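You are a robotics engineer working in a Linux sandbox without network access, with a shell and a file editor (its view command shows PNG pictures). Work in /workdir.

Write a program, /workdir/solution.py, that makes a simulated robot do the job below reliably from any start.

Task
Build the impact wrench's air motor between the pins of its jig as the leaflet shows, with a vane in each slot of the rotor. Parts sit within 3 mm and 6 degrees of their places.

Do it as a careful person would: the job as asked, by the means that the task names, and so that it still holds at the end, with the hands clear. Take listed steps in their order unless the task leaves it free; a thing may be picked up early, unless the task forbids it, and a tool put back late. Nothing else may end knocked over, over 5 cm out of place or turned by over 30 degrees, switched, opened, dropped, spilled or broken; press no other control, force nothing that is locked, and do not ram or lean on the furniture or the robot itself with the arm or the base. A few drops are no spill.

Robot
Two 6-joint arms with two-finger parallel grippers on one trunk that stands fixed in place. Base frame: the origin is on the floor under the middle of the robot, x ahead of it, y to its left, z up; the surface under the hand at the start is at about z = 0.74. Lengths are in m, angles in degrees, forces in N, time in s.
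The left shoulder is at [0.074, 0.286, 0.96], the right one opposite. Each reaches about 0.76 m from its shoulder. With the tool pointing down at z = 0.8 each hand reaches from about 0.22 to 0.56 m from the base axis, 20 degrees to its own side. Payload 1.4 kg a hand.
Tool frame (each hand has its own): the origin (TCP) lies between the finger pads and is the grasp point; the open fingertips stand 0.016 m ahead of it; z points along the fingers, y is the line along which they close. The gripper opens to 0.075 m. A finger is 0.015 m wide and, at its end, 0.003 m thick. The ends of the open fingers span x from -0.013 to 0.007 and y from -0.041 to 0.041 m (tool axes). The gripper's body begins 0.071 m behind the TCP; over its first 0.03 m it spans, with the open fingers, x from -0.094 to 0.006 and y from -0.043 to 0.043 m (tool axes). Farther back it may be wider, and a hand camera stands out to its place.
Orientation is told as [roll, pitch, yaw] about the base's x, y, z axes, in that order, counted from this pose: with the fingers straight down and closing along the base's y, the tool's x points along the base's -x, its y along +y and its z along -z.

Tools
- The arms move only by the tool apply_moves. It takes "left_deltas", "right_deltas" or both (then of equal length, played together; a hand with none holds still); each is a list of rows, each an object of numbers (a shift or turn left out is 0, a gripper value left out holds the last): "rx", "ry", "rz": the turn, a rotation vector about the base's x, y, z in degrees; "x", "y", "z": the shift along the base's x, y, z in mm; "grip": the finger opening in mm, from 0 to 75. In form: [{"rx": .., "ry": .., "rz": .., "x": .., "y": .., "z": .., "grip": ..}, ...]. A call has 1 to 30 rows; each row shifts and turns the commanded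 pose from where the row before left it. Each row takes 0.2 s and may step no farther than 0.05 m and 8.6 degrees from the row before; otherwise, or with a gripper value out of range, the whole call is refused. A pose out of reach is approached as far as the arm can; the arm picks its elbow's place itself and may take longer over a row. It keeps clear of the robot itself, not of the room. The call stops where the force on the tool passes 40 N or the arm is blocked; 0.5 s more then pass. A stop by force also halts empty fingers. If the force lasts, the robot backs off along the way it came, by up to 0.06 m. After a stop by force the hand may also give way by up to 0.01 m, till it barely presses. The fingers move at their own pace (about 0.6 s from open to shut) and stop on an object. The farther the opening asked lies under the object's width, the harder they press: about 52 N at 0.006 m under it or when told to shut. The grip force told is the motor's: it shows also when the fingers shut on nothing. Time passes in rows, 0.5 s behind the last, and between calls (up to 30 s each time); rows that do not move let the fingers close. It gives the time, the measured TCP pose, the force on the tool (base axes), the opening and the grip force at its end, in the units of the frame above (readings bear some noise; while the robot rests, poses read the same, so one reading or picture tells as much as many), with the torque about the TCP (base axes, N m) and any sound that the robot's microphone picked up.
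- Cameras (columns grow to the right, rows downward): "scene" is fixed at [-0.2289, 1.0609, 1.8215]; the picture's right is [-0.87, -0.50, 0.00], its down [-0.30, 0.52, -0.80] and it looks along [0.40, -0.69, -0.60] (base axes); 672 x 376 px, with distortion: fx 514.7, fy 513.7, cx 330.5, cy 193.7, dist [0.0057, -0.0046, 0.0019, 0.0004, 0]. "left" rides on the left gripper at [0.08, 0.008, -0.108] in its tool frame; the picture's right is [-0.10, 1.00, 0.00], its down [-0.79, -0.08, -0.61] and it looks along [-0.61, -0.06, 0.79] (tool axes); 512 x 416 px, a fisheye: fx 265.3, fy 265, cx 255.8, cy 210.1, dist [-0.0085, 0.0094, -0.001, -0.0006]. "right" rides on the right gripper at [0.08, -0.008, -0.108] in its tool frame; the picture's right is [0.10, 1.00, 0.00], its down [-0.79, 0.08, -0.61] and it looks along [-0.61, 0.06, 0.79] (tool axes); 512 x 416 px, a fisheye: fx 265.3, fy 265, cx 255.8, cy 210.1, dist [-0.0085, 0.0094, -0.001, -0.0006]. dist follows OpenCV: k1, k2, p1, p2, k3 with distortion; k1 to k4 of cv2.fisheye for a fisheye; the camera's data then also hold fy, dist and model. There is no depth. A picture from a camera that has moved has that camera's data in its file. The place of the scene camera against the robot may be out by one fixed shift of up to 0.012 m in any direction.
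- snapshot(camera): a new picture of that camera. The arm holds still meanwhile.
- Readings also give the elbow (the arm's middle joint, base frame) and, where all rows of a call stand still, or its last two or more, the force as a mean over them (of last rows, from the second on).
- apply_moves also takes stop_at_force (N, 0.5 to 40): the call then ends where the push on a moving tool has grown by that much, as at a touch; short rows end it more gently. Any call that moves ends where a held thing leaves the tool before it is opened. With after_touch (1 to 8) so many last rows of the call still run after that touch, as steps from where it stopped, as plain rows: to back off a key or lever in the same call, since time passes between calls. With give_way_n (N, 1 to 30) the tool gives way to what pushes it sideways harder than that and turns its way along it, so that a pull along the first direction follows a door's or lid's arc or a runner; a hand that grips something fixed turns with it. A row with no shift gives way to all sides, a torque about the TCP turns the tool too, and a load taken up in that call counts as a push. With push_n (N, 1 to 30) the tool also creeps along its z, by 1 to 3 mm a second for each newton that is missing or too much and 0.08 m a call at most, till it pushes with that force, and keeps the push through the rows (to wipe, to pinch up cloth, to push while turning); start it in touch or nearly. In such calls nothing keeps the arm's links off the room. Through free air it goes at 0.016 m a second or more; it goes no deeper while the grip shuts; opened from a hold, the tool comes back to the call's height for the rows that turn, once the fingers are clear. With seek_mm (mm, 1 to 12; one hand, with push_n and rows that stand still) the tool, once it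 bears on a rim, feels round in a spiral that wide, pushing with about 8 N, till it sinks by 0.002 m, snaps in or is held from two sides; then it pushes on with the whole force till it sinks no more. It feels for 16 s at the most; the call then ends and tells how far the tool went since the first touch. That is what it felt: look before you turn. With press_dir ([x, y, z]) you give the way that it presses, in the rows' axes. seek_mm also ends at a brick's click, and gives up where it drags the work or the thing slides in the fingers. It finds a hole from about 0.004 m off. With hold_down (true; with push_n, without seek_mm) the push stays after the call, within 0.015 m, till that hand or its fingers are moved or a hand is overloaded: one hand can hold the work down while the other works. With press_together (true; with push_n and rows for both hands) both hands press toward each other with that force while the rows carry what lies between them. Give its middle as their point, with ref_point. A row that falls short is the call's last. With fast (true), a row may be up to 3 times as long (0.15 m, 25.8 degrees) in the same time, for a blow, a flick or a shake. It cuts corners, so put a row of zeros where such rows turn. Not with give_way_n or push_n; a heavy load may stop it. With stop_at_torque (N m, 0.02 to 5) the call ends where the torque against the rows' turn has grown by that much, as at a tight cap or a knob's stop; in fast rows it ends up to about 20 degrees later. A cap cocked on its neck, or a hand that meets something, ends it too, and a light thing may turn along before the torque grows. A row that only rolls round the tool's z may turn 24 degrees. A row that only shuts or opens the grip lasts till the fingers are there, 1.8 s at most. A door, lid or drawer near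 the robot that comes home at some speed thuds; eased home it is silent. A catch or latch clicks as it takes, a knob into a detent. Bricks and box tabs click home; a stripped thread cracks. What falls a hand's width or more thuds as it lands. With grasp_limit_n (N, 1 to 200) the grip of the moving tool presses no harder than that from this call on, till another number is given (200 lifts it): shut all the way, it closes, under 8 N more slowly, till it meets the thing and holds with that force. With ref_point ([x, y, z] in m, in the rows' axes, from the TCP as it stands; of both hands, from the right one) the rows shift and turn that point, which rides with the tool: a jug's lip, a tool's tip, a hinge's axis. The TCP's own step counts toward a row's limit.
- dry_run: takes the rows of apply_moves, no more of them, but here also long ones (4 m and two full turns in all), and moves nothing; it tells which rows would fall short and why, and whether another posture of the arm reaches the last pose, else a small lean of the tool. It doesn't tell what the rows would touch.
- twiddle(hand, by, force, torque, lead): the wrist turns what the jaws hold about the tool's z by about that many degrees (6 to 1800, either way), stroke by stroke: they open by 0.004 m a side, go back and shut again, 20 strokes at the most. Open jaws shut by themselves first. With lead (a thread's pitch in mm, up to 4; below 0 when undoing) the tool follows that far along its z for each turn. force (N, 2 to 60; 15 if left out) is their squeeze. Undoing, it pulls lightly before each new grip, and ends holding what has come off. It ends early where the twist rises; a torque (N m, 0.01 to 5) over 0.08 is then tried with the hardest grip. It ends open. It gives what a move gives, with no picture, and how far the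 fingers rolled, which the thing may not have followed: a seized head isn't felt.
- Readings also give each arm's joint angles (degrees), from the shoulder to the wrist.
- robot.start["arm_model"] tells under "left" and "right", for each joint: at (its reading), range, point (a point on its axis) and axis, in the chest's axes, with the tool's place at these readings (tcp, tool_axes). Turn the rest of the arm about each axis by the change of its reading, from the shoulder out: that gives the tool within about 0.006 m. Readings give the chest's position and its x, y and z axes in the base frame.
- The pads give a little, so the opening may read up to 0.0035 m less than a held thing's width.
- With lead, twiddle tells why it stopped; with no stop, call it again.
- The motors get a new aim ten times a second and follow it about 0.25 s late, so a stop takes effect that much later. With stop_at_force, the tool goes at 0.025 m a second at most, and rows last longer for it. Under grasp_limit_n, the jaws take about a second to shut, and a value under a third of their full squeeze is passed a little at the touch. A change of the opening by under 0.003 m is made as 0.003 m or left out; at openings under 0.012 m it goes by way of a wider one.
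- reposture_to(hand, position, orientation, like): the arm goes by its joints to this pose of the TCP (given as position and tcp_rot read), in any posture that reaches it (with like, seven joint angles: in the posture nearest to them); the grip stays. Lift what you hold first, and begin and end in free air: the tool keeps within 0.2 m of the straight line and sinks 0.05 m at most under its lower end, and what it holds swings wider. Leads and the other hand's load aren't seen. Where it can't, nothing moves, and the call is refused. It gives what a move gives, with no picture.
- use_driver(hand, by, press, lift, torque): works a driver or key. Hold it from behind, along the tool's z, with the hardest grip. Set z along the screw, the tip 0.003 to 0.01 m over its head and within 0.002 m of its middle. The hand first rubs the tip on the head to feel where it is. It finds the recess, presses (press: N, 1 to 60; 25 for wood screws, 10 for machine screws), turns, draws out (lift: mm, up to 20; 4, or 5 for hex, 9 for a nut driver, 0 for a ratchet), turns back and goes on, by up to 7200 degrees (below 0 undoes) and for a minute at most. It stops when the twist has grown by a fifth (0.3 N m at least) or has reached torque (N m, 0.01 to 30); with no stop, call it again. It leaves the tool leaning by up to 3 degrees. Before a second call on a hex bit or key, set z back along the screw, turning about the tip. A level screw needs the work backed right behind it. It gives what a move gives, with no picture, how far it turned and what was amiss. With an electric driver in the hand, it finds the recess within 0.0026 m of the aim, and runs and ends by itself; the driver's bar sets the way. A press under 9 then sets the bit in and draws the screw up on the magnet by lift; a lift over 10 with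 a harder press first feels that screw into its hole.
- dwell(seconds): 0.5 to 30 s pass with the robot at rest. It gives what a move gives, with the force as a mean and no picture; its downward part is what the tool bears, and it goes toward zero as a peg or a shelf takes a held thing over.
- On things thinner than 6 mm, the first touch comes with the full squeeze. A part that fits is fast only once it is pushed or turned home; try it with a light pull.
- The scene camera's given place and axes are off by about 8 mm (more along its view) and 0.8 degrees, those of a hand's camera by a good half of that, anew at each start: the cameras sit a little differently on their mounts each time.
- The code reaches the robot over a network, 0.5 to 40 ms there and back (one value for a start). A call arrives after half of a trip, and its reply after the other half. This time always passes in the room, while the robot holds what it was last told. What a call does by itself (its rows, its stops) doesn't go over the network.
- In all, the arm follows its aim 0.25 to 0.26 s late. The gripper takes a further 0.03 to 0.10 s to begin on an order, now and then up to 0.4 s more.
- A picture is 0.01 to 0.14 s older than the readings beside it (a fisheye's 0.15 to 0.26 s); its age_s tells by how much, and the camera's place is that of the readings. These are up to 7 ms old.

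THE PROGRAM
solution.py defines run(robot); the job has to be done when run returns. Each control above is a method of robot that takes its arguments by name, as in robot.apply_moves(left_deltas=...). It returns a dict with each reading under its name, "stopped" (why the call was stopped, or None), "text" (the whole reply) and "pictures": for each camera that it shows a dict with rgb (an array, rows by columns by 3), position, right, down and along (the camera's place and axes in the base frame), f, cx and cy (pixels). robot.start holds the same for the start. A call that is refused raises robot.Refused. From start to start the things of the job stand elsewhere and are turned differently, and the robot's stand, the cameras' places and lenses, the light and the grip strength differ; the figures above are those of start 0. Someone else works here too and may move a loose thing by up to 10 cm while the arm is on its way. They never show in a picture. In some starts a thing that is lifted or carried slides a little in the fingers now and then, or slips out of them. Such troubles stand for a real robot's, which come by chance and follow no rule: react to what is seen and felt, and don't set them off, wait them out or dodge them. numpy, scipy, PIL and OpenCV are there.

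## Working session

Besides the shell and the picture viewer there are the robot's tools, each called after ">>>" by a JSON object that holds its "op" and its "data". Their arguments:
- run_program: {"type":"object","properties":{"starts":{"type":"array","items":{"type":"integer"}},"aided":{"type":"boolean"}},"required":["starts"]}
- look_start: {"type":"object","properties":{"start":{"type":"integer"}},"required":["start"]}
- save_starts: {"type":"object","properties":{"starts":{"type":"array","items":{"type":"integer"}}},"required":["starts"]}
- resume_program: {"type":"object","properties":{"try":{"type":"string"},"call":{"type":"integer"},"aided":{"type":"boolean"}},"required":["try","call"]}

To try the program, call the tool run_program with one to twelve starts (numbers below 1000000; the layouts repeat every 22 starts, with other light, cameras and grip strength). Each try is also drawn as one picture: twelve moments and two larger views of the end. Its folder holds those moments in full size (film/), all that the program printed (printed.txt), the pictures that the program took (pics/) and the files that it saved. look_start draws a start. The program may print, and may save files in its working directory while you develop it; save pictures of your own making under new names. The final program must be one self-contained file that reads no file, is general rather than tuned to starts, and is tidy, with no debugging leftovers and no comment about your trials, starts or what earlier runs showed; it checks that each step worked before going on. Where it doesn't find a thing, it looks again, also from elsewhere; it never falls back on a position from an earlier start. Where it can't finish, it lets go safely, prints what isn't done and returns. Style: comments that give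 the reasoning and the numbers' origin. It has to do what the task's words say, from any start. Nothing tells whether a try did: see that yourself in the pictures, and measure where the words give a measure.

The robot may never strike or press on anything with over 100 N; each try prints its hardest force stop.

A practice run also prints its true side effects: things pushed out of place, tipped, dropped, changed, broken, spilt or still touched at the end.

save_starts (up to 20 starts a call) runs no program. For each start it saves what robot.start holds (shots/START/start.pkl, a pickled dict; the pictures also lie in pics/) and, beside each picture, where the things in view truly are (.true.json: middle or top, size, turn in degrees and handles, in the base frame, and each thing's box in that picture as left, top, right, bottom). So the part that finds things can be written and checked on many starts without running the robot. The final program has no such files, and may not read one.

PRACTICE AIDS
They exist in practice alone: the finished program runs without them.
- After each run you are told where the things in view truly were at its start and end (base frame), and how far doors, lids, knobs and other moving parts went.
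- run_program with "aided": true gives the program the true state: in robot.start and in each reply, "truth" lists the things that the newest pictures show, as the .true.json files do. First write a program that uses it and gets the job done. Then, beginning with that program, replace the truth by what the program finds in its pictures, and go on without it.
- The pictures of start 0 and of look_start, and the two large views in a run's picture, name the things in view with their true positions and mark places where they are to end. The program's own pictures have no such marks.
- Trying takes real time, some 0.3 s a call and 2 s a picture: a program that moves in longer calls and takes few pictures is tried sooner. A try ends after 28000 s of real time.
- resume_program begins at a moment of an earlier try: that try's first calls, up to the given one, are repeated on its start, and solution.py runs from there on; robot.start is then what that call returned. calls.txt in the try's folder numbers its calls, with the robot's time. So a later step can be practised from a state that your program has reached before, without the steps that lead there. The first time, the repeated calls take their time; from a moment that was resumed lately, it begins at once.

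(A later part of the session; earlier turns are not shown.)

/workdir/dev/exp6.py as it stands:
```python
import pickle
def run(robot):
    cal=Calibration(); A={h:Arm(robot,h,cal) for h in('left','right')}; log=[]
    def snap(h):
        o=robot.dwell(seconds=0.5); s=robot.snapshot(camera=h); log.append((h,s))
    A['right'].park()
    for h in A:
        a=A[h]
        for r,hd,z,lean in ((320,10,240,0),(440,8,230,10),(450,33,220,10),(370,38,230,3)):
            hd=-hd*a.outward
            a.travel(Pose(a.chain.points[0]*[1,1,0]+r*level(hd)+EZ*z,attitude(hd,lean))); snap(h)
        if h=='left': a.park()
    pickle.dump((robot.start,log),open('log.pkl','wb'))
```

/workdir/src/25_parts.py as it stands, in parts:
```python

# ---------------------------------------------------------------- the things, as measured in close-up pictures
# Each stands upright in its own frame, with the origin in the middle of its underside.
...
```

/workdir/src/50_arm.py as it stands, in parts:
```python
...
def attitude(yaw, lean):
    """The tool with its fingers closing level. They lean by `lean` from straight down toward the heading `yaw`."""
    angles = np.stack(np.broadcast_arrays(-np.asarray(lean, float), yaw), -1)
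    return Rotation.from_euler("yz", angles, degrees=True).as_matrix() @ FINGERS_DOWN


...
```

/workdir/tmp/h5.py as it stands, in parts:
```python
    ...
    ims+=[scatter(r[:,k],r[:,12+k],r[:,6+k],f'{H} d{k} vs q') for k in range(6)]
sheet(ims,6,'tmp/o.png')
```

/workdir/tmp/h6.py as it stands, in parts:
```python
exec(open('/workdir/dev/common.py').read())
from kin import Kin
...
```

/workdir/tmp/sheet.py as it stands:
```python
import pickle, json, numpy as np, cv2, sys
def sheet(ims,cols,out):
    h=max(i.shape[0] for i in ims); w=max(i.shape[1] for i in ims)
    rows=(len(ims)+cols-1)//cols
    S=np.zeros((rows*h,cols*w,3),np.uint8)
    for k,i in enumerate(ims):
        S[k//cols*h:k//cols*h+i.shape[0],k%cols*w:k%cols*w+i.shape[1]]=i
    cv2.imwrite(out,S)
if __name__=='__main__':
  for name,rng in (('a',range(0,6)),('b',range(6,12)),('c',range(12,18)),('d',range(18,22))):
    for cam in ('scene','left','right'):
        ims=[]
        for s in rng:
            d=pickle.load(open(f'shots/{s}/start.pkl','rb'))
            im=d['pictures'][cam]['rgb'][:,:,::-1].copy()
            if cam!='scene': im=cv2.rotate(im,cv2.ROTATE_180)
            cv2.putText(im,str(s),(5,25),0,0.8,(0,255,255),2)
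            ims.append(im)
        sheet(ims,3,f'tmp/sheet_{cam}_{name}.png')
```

>>> {"op": "run_program", "data": {"starts": [55,56,57,58,59,60,61,62,63,64,65], "aided": true}}

```text
start 55: the program ran to its end; ended at 32 s after 26 calls; force stops 0; side effects: none; picture: runs/011_start55/film.png
truly, at the start (base frame, m): black end plate middle [0.454, 0.152, 0.746], turned 142.0 degrees; motor cylinder middle [0.369, 0.045, 0.76], turned -17.0 degrees; slotted rotor middle [0.519, -0.123, 0.783], turned -90.0 degrees; bronze end plate middle [0.54, 0.167, 0.746], turned -84.0 degrees; fibre vane middle [0.408, -0.089, 0.764], turned -90.0 degrees; fibre vane middle [0.453, -0.089, 0.764], turned -90.0 degrees; fibre vane middle [0.408, -0.124, 0.764], turned -90.0 degrees; fibre vane middle [0.453, -0.124, 0.764], turned -90.0 degrees; fibre vane middle [0.408, -0.159, 0.764], turned -90.0 degrees; fibre vane middle [0.453, -0.159, 0.764], turned -90.0 degrees; steel planet gear middle [0.366, 0.458, 0.746], turned -90.0 degrees; steel planet gear middle [0.366, 0.406, 0.746], turned -90.0 degrees; steel planet gear middle [0.366, 0.51, 0.746], turned -90.0 degrees; steel planet gear middle [0.366, 0.354, 0.746], turned -90.0 degrees; small oil bottle middle [0.346, -0.507, 0.783], turned -90.0 degrees; bronze planet gear middle [0.421, 0.453, 0.745], turned -90.0 degrees
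truly, at the end (base frame, m): black end plate middle [0.454, 0.152, 0.746], turned 142.0 degrees; motor cylinder middle [0.369, 0.045, 0.76], turned -17.0 degrees; slotted rotor middle [0.519, -0.123, 0.783], turned -90.0 degrees; bronze end plate middle [0.54, 0.167, 0.746], turned -84.0 degrees; fibre vane middle [0.408, -0.089, 0.764], turned -90.0 degrees; fibre vane middle [0.453, -0.089, 0.764], turned -90.0 degrees; fibre vane middle [0.408, -0.124, 0.764], turned -90.0 degrees; fibre vane middle [0.453, -0.124, 0.764], turned -90.0 degrees; fibre vane middle [0.408, -0.159, 0.764], turned -90.0 degrees; fibre vane middle [0.453, -0.159, 0.764], turned -90.0 degrees; vane rack middle [0.471, -0.123, 0.749], turned -90.0 degrees; steel planet gear middle [0.366, 0.406, 0.746], turned -90.0 degrees; steel planet gear middle [0.366, 0.354, 0.746], turned -90.0 degrees; steel planet gear middle [0.366, 0.458, 0.746], turned -90.0 degrees; steel planet gear middle [0.366, 0.51, 0.746], turned -90.0 degrees; small ball bearing middle [0.421, 0.405, 0.744], turned -90.0 degrees

start 56: the program ran to its end; ended at 33 s after 26 calls; force stops 0; side effects: none; picture: runs/011_start56/film.png
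truly, at the start (base frame, m): black end plate middle [0.405, 0.151, 0.746], turned 41.0 degrees; motor cylinder middle [0.413, 0.292, 0.76], turned -39.0 degrees; slotted rotor middle [0.475, -0.12, 0.783], turned -95.0 degrees; bronze end plate middle [0.518, 0.222, 0.746], turned -81.0 degrees; fibre vane middle [0.367, -0.075, 0.764], turned -95.0 degrees; fibre vane middle [0.412, -0.079, 0.764], turned -95.0 degrees; fibre vane middle [0.364, -0.11, 0.764], turned -95.0 degrees; fibre vane middle [0.409, -0.114, 0.764], turned -95.0 degrees; fibre vane middle [0.361, -0.145, 0.764], turned -95.0 degrees; fibre vane middle [0.406, -0.149, 0.764], turned -95.0 degrees; chisel grease pot middle [0.346, -0.337, 0.76], turned -90.0 degrees; vane rack middle [0.427, -0.116, 0.749], turned -95.0 degrees; care kit tray middle [0.181, -0.432, 0.752], turned -90.0 degrees; spare motor brush middle [0.421, -0.377, 0.754], turned -90.0 degrees; red pot lid middle [0.348, -0.428, 0.745], turned 90.0 degrees; steel planet gear middle [0.366, 0.354, 0.746], turned -90.0 degrees
truly, at the end (base frame, m): black end plate middle [0.405, 0.151, 0.746], turned 41.0 degrees; motor cylinder middle [0.413, 0.292, 0.76], turned -39.0 degrees; slotted rotor middle [0.475, -0.12, 0.783], turned -95.0 degrees; bronze end plate middle [0.518, 0.222, 0.746], turned -81.0 degrees; fibre vane middle [0.367, -0.075, 0.764], turned -95.0 degrees; fibre vane middle [0.412, -0.079, 0.764], turned -95.0 degrees; fibre vane middle [0.364, -0.11, 0.764], turned -95.0 degrees; fibre vane middle [0.409, -0.114, 0.764], turned -95.0 degrees; fibre vane middle [0.361, -0.145, 0.764], turned -95.0 degrees; fibre vane middle [0.406, -0.149, 0.764], turned -95.0 degrees; vane rack middle [0.427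, -0.116, 0.749], turned -95.0 degrees; steel planet gear middle [0.366, 0.406, 0.746], turned -90.0 degrees; steel planet gear middle [0.366, 0.354, 0.746], turned -90.0 degrees; steel planet gear middle [0.366, 0.458, 0.746], turned -90.0 degrees; steel planet gear middle [0.366, 0.51, 0.746], turned -90.0 degrees; small ball bearing middle [0.421, 0.405, 0.744], turned -90.0 degrees

start 57: the program ran to its end; ended at 32 s after 26 calls; force stops 0; side effects: none; picture: runs/011_start57/film.png
truly, at the start (base frame, m): black end plate middle [0.51, 0.163, 0.746], turned 101.0 degrees; motor cylinder middle [0.52, 0.073, 0.76], turned -102.0 degrees; slotted rotor middle [0.621, -0.203, 0.783], turned -83.0 degrees; bronze end plate middle [0.651, 0.166, 0.746], turned -69.0 degrees; fibre vane middle [0.506, -0.181, 0.764], turned -83.0 degrees; fibre vane middle [0.551, -0.176, 0.764], turned -83.0 degrees; fibre vane middle [0.51, -0.216, 0.764], turned -83.0 degrees; fibre vane middle [0.555, -0.211, 0.764], turned -83.0 degrees; fibre vane middle [0.514, -0.251, 0.764], turned -83.0 degrees; fibre vane middle [0.559, -0.246, 0.764], turned -83.0 degrees; chisel grease pot middle [0.446, -0.387, 0.76], turned -90.0 degrees; care kit tray middle [0.281, -0.482, 0.752], turned -90.0 degrees; vane rack middle [0.573, -0.209, 0.749], turned -83.0 degrees; red pot lid middle [0.448, -0.477, 0.745], turned 90.0 degrees; spare motor brush middle [0.521, -0.427, 0.754], turned -90.0 degrees; spare motor brush middle [0.521, -0.487, 0.754], turned -90.0 degrees
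truly, at the end (base frame, m): black end plate middle [0.51, 0.163, 0.746], turned 101.0 degrees; motor cylinder middle [0.52, 0.073, 0.76], turned -102.0 degrees; slotted rotor middle [0.621, -0.203, 0.783], turned -83.0 degrees; bronze end plate middle [0.651, 0.166, 0.746], turned -69.0 degrees; fibre vane middle [0.506, -0.181, 0.764], turned -83.0 degrees; fibre vane middle [0.551, -0.176, 0.764], turned -83.0 degrees; fibre vane middle [0.51, -0.216, 0.764], turned -83.0 degrees; fibre vane middle [0.555, -0.211, 0.764], turned -83.0 degrees; fibre vane middle [0.514, -0.251, 0.764], turned -83.0 degrees; fibre vane middle [0.559, -0.246, 0.764], turned -83.0 degrees; steel planet gear middle [0.466, 0.408, 0.746], turned -90.0 degrees; steel planet gear middle [0.466, 0.356, 0.746], turned -90.0 degrees; steel planet gear middle [0.466, 0.46, 0.746], turned -90.0 degrees; steel planet gear middle [0.466, 0.304, 0.746], turned -90.0 degrees; vane rack middle [0.573, -0.209, 0.749], turned -83.0 degrees; bronze planet gear middle [0.521, 0.403, 0.745], turned -90.0 degrees

start 58: the program ran to its end; ended at 32 s after 26 calls; force stops 0; side effects: none; picture: runs/011_start58/film.png
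truly, at the start (base frame, m): black end plate middle [0.432, 0.063, 0.746], turned -136.0 degrees; motor cylinder middle [0.44, 0.189, 0.76], turned 153.0 degrees; slotted rotor middle [0.622, -0.148, 0.758], turned 87.0 degrees; bronze end plate middle [0.595, 0.113, 0.746], turned -62.0 degrees; fibre vane middle [0.418, -0.088, 0.764], turned -92.0 degrees; fibre vane middle [0.463, -0.09, 0.764], turned -92.0 degrees; fibre vane middle [0.417, -0.123, 0.764], turned -92.0 degrees; fibre vane middle [0.462, -0.125, 0.764], turned -92.0 degrees; fibre vane middle [0.415, -0.158, 0.764], turned -92.0 degrees; fibre vane middle [0.46, -0.16, 0.764], turned -92.0 degrees; steel planet gear middle [0.416, 0.406, 0.746], turned -90.0 degrees; steel planet gear middle [0.416, 0.458, 0.746], turned -90.0 degrees; steel planet gear middle [0.416, 0.354, 0.746], turned -90.0 degrees; steel planet gear middle [0.416, 0.51, 0.746], turned -90.0 degrees; vane rack middle [0.48, -0.125, 0.749], turned -92.0 degrees; bronze planet gear middle [0.471, 0.453, 0.745], turned -90.0 degrees
truly, at the end (base frame, m): black end plate middle [0.432, 0.063, 0.746], turned -136.0 degrees; motor cylinder middle [0.44, 0.189, 0.76], turned 153.0 degrees; slotted rotor middle [0.622, -0.148, 0.758], turned 87.0 degrees; bronze end plate middle [0.595, 0.113, 0.746], turned -62.0 degrees; fibre vane middle [0.418, -0.088, 0.764], turned -92.0 degrees; fibre vane middle [0.463, -0.09, 0.764], turned -92.0 degrees; fibre vane middle [0.417, -0.123, 0.764], turned -92.0 degrees; fibre vane middle [0.462, -0.125, 0.764], turned -92.0 degrees; fibre vane middle [0.415, -0.158, 0.764], turned -92.0 degrees; fibre vane middle [0.46, -0.16, 0.764], turned -92.0 degrees; vane rack middle [0.48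, -0.125, 0.749], turned -92.0 degrees; steel planet gear middle [0.416, 0.406, 0.746], turned -90.0 degrees; steel planet gear middle [0.416, 0.354, 0.746], turned -90.0 degrees; steel planet gear middle [0.416, 0.458, 0.746], turned -90.0 degrees; steel planet gear middle [0.416, 0.51, 0.746], turned -90.0 degrees; small ball bearing middle [0.471, 0.405, 0.744], turned -90.0 degrees

start 59: the program ran to its end; ended at 33 s after 26 calls; force stops 0; side effects: none; picture: runs/011_start59/film.png
truly, at the start (base frame, m): black end plate middle [0.414, 0.136, 0.746], turned -109.0 degrees; motor cylinder middle [0.537, 0.15, 0.76], turned 120.0 degrees; slotted rotor middle [0.508, -0.125, 0.783], turned -79.0 degrees; bronze end plate middle [0.401, 0.016, 0.746], turned 14.0 degrees; fibre vane middle [0.392, -0.112, 0.764], turned -79.0 degrees; fibre vane middle [0.436, -0.103, 0.764], turned -79.0 degrees; fibre vane middle [0.399, -0.146, 0.764], turned -79.0 degrees; fibre vane middle [0.443, -0.138, 0.764], turned -79.0 degrees; fibre vane middle [0.406, -0.181, 0.764], turned -79.0 degrees; fibre vane middle [0.45, -0.172, 0.764], turned -79.0 degrees; chisel grease pot middle [0.346, -0.337, 0.76], turned -90.0 degrees; vane rack middle [0.461, -0.134, 0.749], turned -79.0 degrees; care kit tray middle [0.181, -0.432, 0.752], turned -90.0 degrees; spare motor brush middle [0.421, -0.377, 0.754], turned -90.0 degrees; red pot lid middle [0.348, -0.428, 0.745], turned 90.0 degrees; spare motor brush middle [0.421, -0.437, 0.754], turned -90.0 degrees
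truly, at the end (base frame, m): black end plate middle [0.414, 0.136, 0.746], turned -109.0 degrees; motor cylinder middle [0.537, 0.15, 0.76], turned 120.0 degrees; slotted rotor middle [0.508, -0.125, 0.783], turned -79.0 degrees; bronze end plate middle [0.401, 0.016, 0.746], turned 14.0 degrees; fibre vane middle [0.392, -0.112, 0.764], turned -79.0 degrees; fibre vane middle [0.436, -0.103, 0.764], turned -79.0 degrees; fibre vane middle [0.399, -0.146, 0.764], turned -79.0 degrees; fibre vane middle [0.443, -0.138, 0.764], turned -79.0 degrees; fibre vane middle [0.406, -0.181, 0.764], turned -79.0 degrees; fibre vane middle [0.45, -0.172, 0.764], turned -79.0 degrees; vane rack middle [0.461, -0.134, 0.749], turned -79.0 degrees; steel planet gear middle [0.366, 0.406, 0.746], turned -90.0 degrees; steel planet gear middle [0.366, 0.354, 0.746], turned -90.0 degrees; steel planet gear middle [0.366, 0.458, 0.746], turned -90.0 degrees; steel planet gear middle [0.366, 0.51, 0.746], turned -90.0 degrees; small ball bearing middle [0.421, 0.405, 0.744], turned -90.0 degrees

start 60: the program ran to its end; ended at 31 s after 26 calls; force stops 0; side effects: none; picture: runs/011_start60/film.png
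truly, at the start (base frame, m): black end plate middle [0.372, 0.136, 0.746], turned 120.0 degrees; motor cylinder middle [0.47, 0.339, 0.76], turned 137.0 degrees; slotted rotor middle [0.46, -0.115, 0.783], turned -95.0 degrees; bronze end plate middle [0.47, 0.222, 0.746], turned -31.0 degrees; fibre vane middle [0.353, -0.071, 0.764], turned -95.0 degrees; fibre vane middle [0.397, -0.075, 0.764], turned -95.0 degrees; fibre vane middle [0.35, -0.106, 0.764], turned -95.0 degrees; fibre vane middle [0.395, -0.11, 0.764], turned -95.0 degrees; fibre vane middle [0.347, -0.141, 0.764], turned -95.0 degrees; fibre vane middle [0.392, -0.145, 0.764], turned -95.0 degrees; small oil bottle middle [0.346, -0.457, 0.783], turned -90.0 degrees; care kit tray middle [0.181, -0.382, 0.752], turned -90.0 degrees; red pot lid middle [0.348, -0.378, 0.745], turned 90.0 degrees; spare motor brush middle [0.421, -0.387, 0.754], turned -90.0 degrees; chisel grease pot middle [0.346, -0.287, 0.76], turned -90.0 degrees; spare motor brush middle [0.421, -0.327, 0.754], turned -90.0 degrees
truly, at the end (base frame, m): black end plate middle [0.372, 0.136, 0.746], turned 120.0 degrees; motor cylinder middle [0.47, 0.339, 0.76], turned 137.0 degrees; slotted rotor middle [0.46, -0.115, 0.783], turned -95.0 degrees; bronze end plate middle [0.47, 0.222, 0.746], turned -31.0 degrees; fibre vane middle [0.353, -0.071, 0.764], turned -95.0 degrees; fibre vane middle [0.397, -0.075, 0.764], turned -95.0 degrees; fibre vane middle [0.35, -0.106, 0.764], turned -95.0 degrees; fibre vane middle [0.395, -0.11, 0.764], turned -95.0 degrees; fibre vane middle [0.347, -0.141, 0.764], turned -95.0 degrees; fibre vane middle [0.392, -0.145, 0.764], turned -95.0 degrees; vane rack middle [0.413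, -0.111, 0.749], turned -95.0 degrees; steel planet gear middle [0.366, 0.404, 0.746], turned -90.0 degrees; steel planet gear middle [0.366, 0.456, 0.746], turned -90.0 degrees; steel planet gear middle [0.366, 0.508, 0.746], turned -90.0 degrees; small ball bearing middle [0.421, 0.455, 0.744], turned -90.0 degrees; chisel grease pot middle [0.346, -0.287, 0.76], turned -90.0 degrees

start 61: the program ran to its end; ended at 32 s after 26 calls; force stops 0; side effects: none; picture: runs/011_start61/film.png
truly, at the start (base frame, m): black end plate middle [0.447, 0.164, 0.746], turned -135.0 degrees; motor cylinder middle [0.458, 0.265, 0.76], turned 7.0 degrees; slotted rotor middle [0.583, -0.098, 0.762], turned -102.0 degrees; bronze end plate middle [0.393, 0.047, 0.746], turned -54.0 degrees; fibre vane middle [0.391, -0.06, 0.764], turned -94.0 degrees; fibre vane middle [0.436, -0.063, 0.764], turned -94.0 degrees; fibre vane middle [0.389, -0.094, 0.764], turned -94.0 degrees; fibre vane middle [0.434, -0.098, 0.764], turned -94.0 degrees; fibre vane middle [0.386, -0.129, 0.764], turned -94.0 degrees; fibre vane middle [0.431, -0.133, 0.764], turned -94.0 degrees; chisel grease pot middle [0.346, -0.287, 0.76], turned -90.0 degrees; vane rack middle [0.452, -0.099, 0.749], turned -94.0 degrees; spare motor brush middle [0.421, -0.327, 0.754], turned -90.0 degrees; care kit tray middle [0.181, -0.382, 0.752], turned -90.0 degrees; red pot lid middle [0.348, -0.377, 0.745], turned 90.0 degrees; spare motor brush middle [0.421, -0.387, 0.754], turned -90.0 degrees
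truly, at the end (base frame, m): black end plate middle [0.447, 0.164, 0.746], turned -135.0 degrees; motor cylinder middle [0.458, 0.265, 0.76], turned 7.0 degrees; slotted rotor middle [0.583, -0.098, 0.762], turned -102.0 degrees; bronze end plate middle [0.393, 0.047, 0.746], turned -54.0 degrees; fibre vane middle [0.391, -0.06, 0.764], turned -94.0 degrees; fibre vane middle [0.436, -0.063, 0.764], turned -94.0 degrees; fibre vane middle [0.389, -0.094, 0.764], turned -94.0 degrees; fibre vane middle [0.434, -0.098, 0.764], turned -94.0 degrees; fibre vane middle [0.386, -0.129, 0.764], turned -94.0 degrees; fibre vane middle [0.431, -0.133, 0.764], turned -94.0 degrees; vane rack middle [0.452, -0.099, 0.749], turned -94.0 degrees; steel planet gear middle [0.366, 0.404, 0.746], turned -90.0 degrees; steel planet gear middle [0.366, 0.456, 0.746], turned -90.0 degrees; steel planet gear middle [0.366, 0.508, 0.746], turned -90.0 degrees; chisel grease pot middle [0.346, -0.287, 0.76], turned -90.0 degrees; small ball bearing middle [0.421, 0.455, 0.744], turned -90.0 degrees

start 62: the program ran to its end; ended at 33 s after 26 calls; force stops 0; side effects: none; picture: runs/011_start62/film.png
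truly, at the start (base frame, m): black end plate middle [0.384, 0.111, 0.746], turned 101.0 degrees; motor cylinder middle [0.493, 0.127, 0.76], turned -112.0 degrees; slotted rotor middle [0.548, -0.147, 0.758], turned -123.0 degrees; bronze end plate middle [0.391, 0.025, 0.746], turned -100.0 degrees; fibre vane middle [0.371, -0.062, 0.764], turned -110.0 degrees; fibre vane middle [0.414, -0.078, 0.764], turned -110.0 degrees; fibre vane middle [0.359, -0.095, 0.764], turned -110.0 degrees; fibre vane middle [0.402, -0.111, 0.764], turned -110.0 degrees; fibre vane middle [0.347, -0.128, 0.764], turned -110.0 degrees; fibre vane middle [0.39, -0.143, 0.764], turned -110.0 degrees; vane rack middle [0.419, -0.117, 0.749], turned -110.0 degrees; chisel grease pot middle [0.346, -0.337, 0.76], turned -90.0 degrees; spare motor brush middle [0.421, -0.377, 0.754], turned -90.0 degrees; care kit tray middle [0.181, -0.432, 0.752], turned -90.0 degrees; red pot lid middle [0.348, -0.427, 0.745], turned 90.0 degrees; steel planet gear middle [0.366, 0.354, 0.746], turned -90.0 degrees
truly, at the end (base frame, m): black end plate middle [0.384, 0.111, 0.746], turned 101.0 degrees; motor cylinder middle [0.493, 0.127, 0.76], turned -112.0 degrees; slotted rotor middle [0.548, -0.147, 0.758], turned -123.0 degrees; bronze end plate middle [0.391, 0.025, 0.746], turned -100.0 degrees; fibre vane middle [0.371, -0.062, 0.764], turned -110.0 degrees; fibre vane middle [0.414, -0.078, 0.764], turned -110.0 degrees; fibre vane middle [0.359, -0.095, 0.764], turned -110.0 degrees; fibre vane middle [0.402, -0.111, 0.764], turned -110.0 degrees; fibre vane middle [0.347, -0.128, 0.764], turned -110.0 degrees; fibre vane middle [0.39, -0.143, 0.764], turned -110.0 degrees;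 vane rack middle [0.419, -0.117, 0.749], turned -110.0 degrees; steel planet gear middle [0.366, 0.406, 0.746], turned -90.0 degrees; steel planet gear middle [0.366, 0.354, 0.746], turned -90.0 degrees; steel planet gear middle [0.366, 0.458, 0.746], turned -90.0 degrees; steel planet gear middle [0.366, 0.51, 0.746], turned -90.0 degrees; small ball bearing middle [0.421, 0.405, 0.744], turned -90.0 degrees

start 63: the program ran to its end; ended at 33 s after 26 calls; force stops 0; side effects: none; picture: runs/011_start63/film.png
truly, at the start (base frame, m): black end plate middle [0.366, 0.193, 0.746], turned 17.0 degrees; motor cylinder middle [0.416, -0.024, 0.76], turned -48.0 degrees; slotted rotor middle [0.525, -0.161, 0.783], turned -99.0 degrees; bronze end plate middle [0.54, 0.211, 0.746], turned -121.0 degrees; fibre vane middle [0.422, -0.108, 0.764], turned -99.0 degrees; fibre vane middle [0.466, -0.116, 0.764], turned -99.0 degrees; fibre vane middle [0.416, -0.143, 0.764], turned -99.0 degrees; fibre vane middle [0.46, -0.15, 0.764], turned -99.0 degrees; fibre vane middle [0.41, -0.177, 0.764], turned -99.0 degrees; fibre vane middle [0.454, -0.185, 0.764], turned -99.0 degrees; chisel grease pot middle [0.346, -0.337, 0.76], turned -90.0 degrees; spare motor brush middle [0.421, -0.377, 0.754], turned -90.0 degrees; vane rack middle [0.478, -0.153, 0.749], turned -99.0 degrees; red pot lid middle [0.348, -0.428, 0.745], turned 90.0 degrees; care kit tray middle [0.181, -0.432, 0.752], turned -90.0 degrees; spare motor brush middle [0.421, -0.437, 0.754], turned -90.0 degrees
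truly, at the end (base frame, m): black end plate middle [0.366, 0.193, 0.746], turned 17.0 degrees; motor cylinder middle [0.416, -0.024, 0.76], turned -48.0 degrees; slotted rotor middle [0.525, -0.161, 0.783], turned -99.0 degrees; bronze end plate middle [0.54, 0.211, 0.746], turned -121.0 degrees; fibre vane middle [0.422, -0.108, 0.764], turned -99.0 degrees; fibre vane middle [0.466, -0.116, 0.764], turned -99.0 degrees; fibre vane middle [0.416, -0.143, 0.764], turned -99.0 degrees; fibre vane middle [0.46, -0.15, 0.764], turned -99.0 degrees; fibre vane middle [0.41, -0.177, 0.764], turned -99.0 degrees; fibre vane middle [0.454, -0.185, 0.764], turned -99.0 degrees; vane rack middle [0.478, -0.153, 0.749], turned -99.0 degrees; steel planet gear middle [0.366, 0.406, 0.746], turned -90.0 degrees; steel planet gear middle [0.366, 0.354, 0.746], turned -90.0 degrees; steel planet gear middle [0.366, 0.51, 0.746], turned -90.0 degrees; small ball bearing middle [0.421, 0.405, 0.744], turned -90.0 degrees; bronze planet gear middle [0.421, 0.453, 0.745], turned -90.0 degrees

start 64: the program ran to its end; ended at 32 s after 26 calls; force stops 0; side effects: none; picture: runs/011_start64/film.png
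truly, at the start (base frame, m): black end plate middle [0.48, 0.155, 0.746], turned -97.0 degrees; motor cylinder middle [0.415, 0.032, 0.76], turned -165.0 degrees; slotted rotor middle [0.59, -0.088, 0.783], turned -81.0 degrees; bronze end plate middle [0.536, 0.315, 0.746], turned 126.0 degrees; fibre vane middle [0.475, -0.071, 0.764], turned -81.0 degrees; fibre vane middle [0.519, -0.064, 0.764], turned -81.0 degrees; fibre vane middle [0.48, -0.106, 0.764], turned -81.0 degrees; fibre vane middle [0.525, -0.098, 0.764], turned -81.0 degrees; fibre vane middle [0.486, -0.14, 0.764], turned -81.0 degrees; fibre vane middle [0.53, -0.133, 0.764], turned -81.0 degrees; steel planet gear middle [0.416, 0.456, 0.746], turned -90.0 degrees; steel planet gear middle [0.416, 0.404, 0.746], turned -90.0 degrees; steel planet gear middle [0.416, 0.508, 0.746], turned -90.0 degrees; chisel grease pot middle [0.396, -0.287, 0.76], turned -90.0 degrees; steel planet gear middle [0.416, 0.56, 0.746], turned -90.0 degrees; small ball bearing middle [0.471, 0.455, 0.744], turned -90.0 degrees
truly, at the end (base frame, m): black end plate middle [0.48, 0.155, 0.746], turned -97.0 degrees; motor cylinder middle [0.415, 0.032, 0.76], turned -165.0 degrees; slotted rotor middle [0.59, -0.088, 0.783], turned -81.0 degrees; bronze end plate middle [0.536, 0.315, 0.746], turned 126.0 degrees; fibre vane middle [0.475, -0.071, 0.764], turned -81.0 degrees; fibre vane middle [0.519, -0.064, 0.764], turned -81.0 degrees; fibre vane middle [0.48, -0.106, 0.764], turned -81.0 degrees; fibre vane middle [0.525, -0.098, 0.764], turned -81.0 degrees; fibre vane middle [0.486, -0.14, 0.764], turned -81.0 degrees; fibre vane middle [0.53, -0.133, 0.764], turned -81.0 degrees; steel planet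 gear middle [0.416, 0.404, 0.746], turned -90.0 degrees; vane rack middle [0.542, -0.096, 0.749], turned -81.0 degrees; steel planet gear middle [0.416, 0.456, 0.746], turned -90.0 degrees; chisel grease pot middle [0.396, -0.287, 0.76], turned -90.0 degrees; small ball bearing middle [0.471, 0.455, 0.744], turned -90.0 degrees; bronze planet gear middle [0.471, 0.503, 0.745], turned -90.0 degrees

start 65: the program ran to its end; ended at 33 s after 26 calls; force stops 0; side effects: none; picture: runs/011_start65/film.png
truly, at the start (base frame, m): black end plate middle [0.427, 0.081, 0.746], turned -134.0 degrees; motor cylinder middle [0.569, 0.199, 0.76], turned -135.0 degrees; slotted rotor middle [0.558, -0.085, 0.783], turned -88.0 degrees; bronze end plate middle [0.462, 0.295, 0.746], turned -117.0 degrees; fibre vane middle [0.446, -0.054, 0.764], turned -88.0 degrees; fibre vane middle [0.491, -0.052, 0.764], turned -88.0 degrees; fibre vane middle [0.448, -0.089, 0.764], turned -88.0 degrees; fibre vane middle [0.492, -0.087, 0.764], turned -88.0 degrees; fibre vane middle [0.449, -0.124, 0.764], turned -88.0 degrees; fibre vane middle [0.494, -0.122, 0.764], turned -88.0 degrees; chisel grease pot middle [0.396, -0.287, 0.76], turned -90.0 degrees; vane rack middle [0.51, -0.087, 0.749], turned -88.0 degrees; care kit tray middle [0.231, -0.382, 0.752], turned -90.0 degrees; spare motor brush middle [0.471, -0.327, 0.754], turned -90.0 degrees; red pot lid middle [0.398, -0.377, 0.745], turned 90.0 degrees; spare motor brush middle [0.471, -0.387, 0.754], turned -90.0 degrees
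truly, at the end (base frame, m): black end plate middle [0.427, 0.081, 0.746], turned -134.0 degrees; motor cylinder middle [0.569, 0.199, 0.76], turned -135.0 degrees; slotted rotor middle [0.558, -0.085, 0.783], turned -88.0 degrees; bronze end plate middle [0.462, 0.295, 0.746], turned -117.0 degrees; fibre vane middle [0.446, -0.054, 0.764], turned -88.0 degrees; fibre vane middle [0.491, -0.052, 0.764], turned -88.0 degrees; fibre vane middle [0.448, -0.089, 0.764], turned -88.0 degrees; fibre vane middle [0.492, -0.087, 0.764], turned -88.0 degrees; fibre vane middle [0.449, -0.124, 0.764], turned -88.0 degrees; fibre vane middle [0.494, -0.122, 0.764], turned -88.0 degrees; vane rack middle [0.51, -0.087, 0.749], turned -88.0 degrees; steel planet gear middle [0.416, 0.404, 0.746], turned -90.0 degrees; steel planet gear middle [0.416, 0.456, 0.746], turned -90.0 degrees; chisel grease pot middle [0.396, -0.287, 0.76], turned -90.0 degrees; small ball bearing middle [0.471, 0.455, 0.744], turned -90.0 degrees; bronze planet gear middle [0.471, 0.503, 0.745], turned -90.0 degrees
```

```bash
cd /workdir && python - <<'E'
exec(open('/workdir/dev/common.py').read())
ims=[]
for S in range(44,66):
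    st,L=pickle.load(open(glob.glob(f'runs/01[01]_start{S}/log.pkl')[0],'rb'))
    im=cv2.rotate(L[6][1]['pictures']['right']['rgb'][:,:,::-1].copy(),cv2.ROTATE_180)[100:416,40:490]
    cv2.putText(im,str(S-44),(5,20),0,.7,(0,255,255),2); ims.append(cv2.resize(im,None,fx=.72,fy=.72,interpolation=cv2.INTER_AREA))
    lf=[t for h,s in L for t in s['truth']['things'] if 'air motor leaflet' in t['name']] if isinstance(L[0][1]['truth'],dict) else [t for h,s in L for t in s['truth'] if 'air motor leaflet' in t['name']]
    if lf and S<50: print(S,{k:v for k,v in lf[0].items() if k!='box'})
sheet(ims,6,'tmp/o.png')
E
```

```text
44 {'name': 'air motor leaflet', 'centre': [0.686, 0.053, 0.873], 'size': [0.42, 0.193, 0.265], 'yaw': -88.0, 'tilt': 0, 'foot_top_z': [0.74, 1.005]}
46 {'name': 'air motor leaflet', 'centre': [0.694, 0.037, 0.873], 'size': [0.42, 0.193, 0.265], 'yaw': -91.0, 'tilt': 0, 'foot_top_z': [0.74, 1.005]}
47 {'name': 'air motor leaflet', 'centre': [0.676, 0.029, 0.873], 'size': [0.42, 0.193, 0.265], 'yaw': -90.0, 'tilt': 0, 'foot_top_z': [0.74, 1.005]}
49 {'name': 'air motor leaflet', 'centre': [0.624, 0.079, 0.873], 'size': [0.42, 0.193, 0.265], 'yaw': -92.0, 'tilt': 0, 'foot_top_z': [0.74, 1.005]}
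```

View /workdir/tmp/o.png

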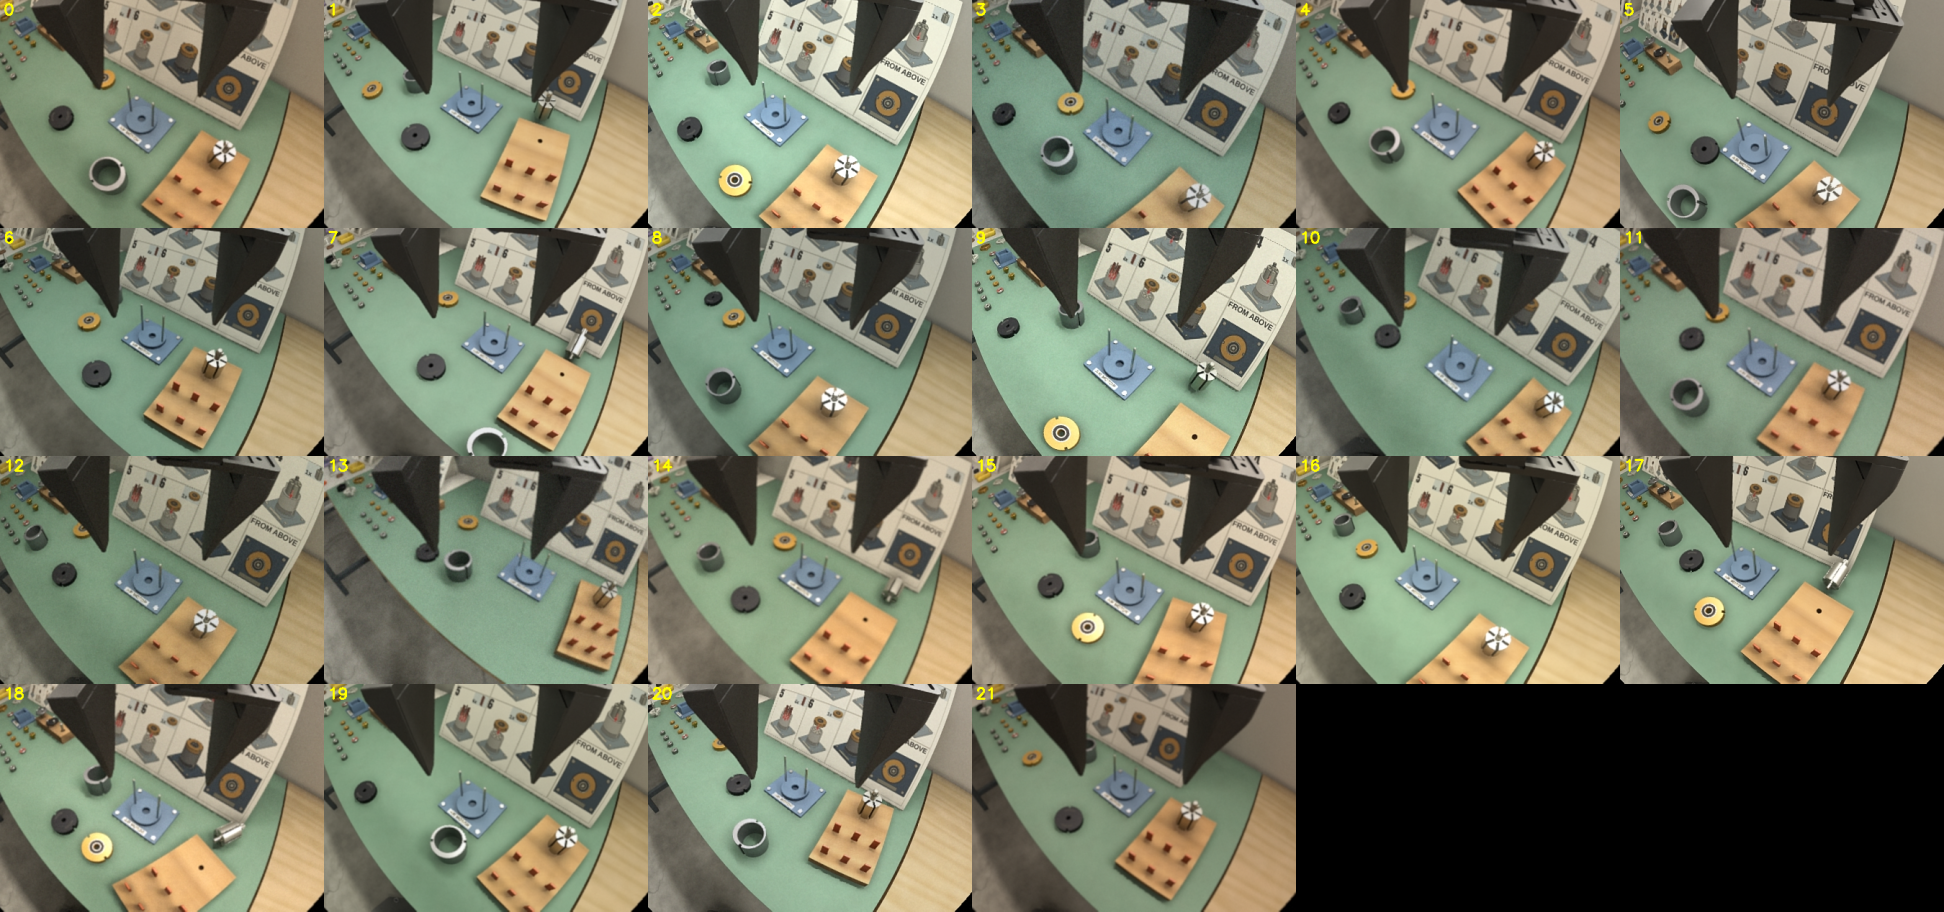

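```bash
cd /workdir && cat > dev/data.py <<'E'
def survey(S):
    st,L=pickle.load(open(glob.glob(f'/workdir/runs/01[01]_start{S}/log.pkl')[0],'rb'))
    return st,L
def truth_of(s):
    t=s['truth']; return t['things'] if isinstance(t,dict) else t
E
python - <<'E'
exec(open('/workdir/dev/common.py').read()); exec(open('dev/data.py').read())
from collections import defaultdict
C=defaultdict(list); ims=[]
def feat(rgb):
    l=np.log(rgb+6.); return np.stack([l[...,0]-l[...,1],l[...,2]-l[...,1],l[...,1]],-1)
for S in range(44,66):
    st,L=survey(S)
    for k,(h,s) in enumerate(L):
        rgb=cv2.GaussianBlur(s['pictures'][h]['rgb'].astype(np.float32),(0,0),1); f=feat(rgb)
        low=f[:230,80:430].reshape(-1,3); g=low[:,0]+low[:,1]
        tab=np.median(low[(g<np.percentile(g,25))],0); C['table'].append(tab)
        for t in truth_of(s):
            b=t['box']
            if min(b[:2])<5 or b[3]>200 or b[2]>500: continue
            n=t['name']
            if n in('black end plate','bronze end plate','motor cylinder','slotted rotor','vane rack','fibre vane'):
                w,hh=b[2]-b[0],b[3]-b[1]; p=f[b[1]+hh//5:b[3]-hh//5,b[0]+w//5:b[2]-w//5].reshape(-1,3)-tab
                if len(p): C[n].append(np.median(p,0) if 'vane'!=n[-4:] else p[p[:,0].argsort()[-len(p)//5]])
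        if k==6:
            d=f-tab; ims.append(cv2.rotate(np.clip(np.stack([128+d[...,1]*200,128+d[...,2]*60,128+d[...,0]*150],-1),0,255).astype(np.uint8),cv2.ROTATE_180)[100:416,40:490][::2,::2])
for n,v in C.items(): print(n,len(v),np.percentile(v,[2,50,98],axis=0).T.round(2).tolist())
sheet(ims,6,'tmp/o.png')
E
```

```text
Traceback (most recent call last):
  File "<stdin>", line 13, in <module>
KeyError: 'box'
```

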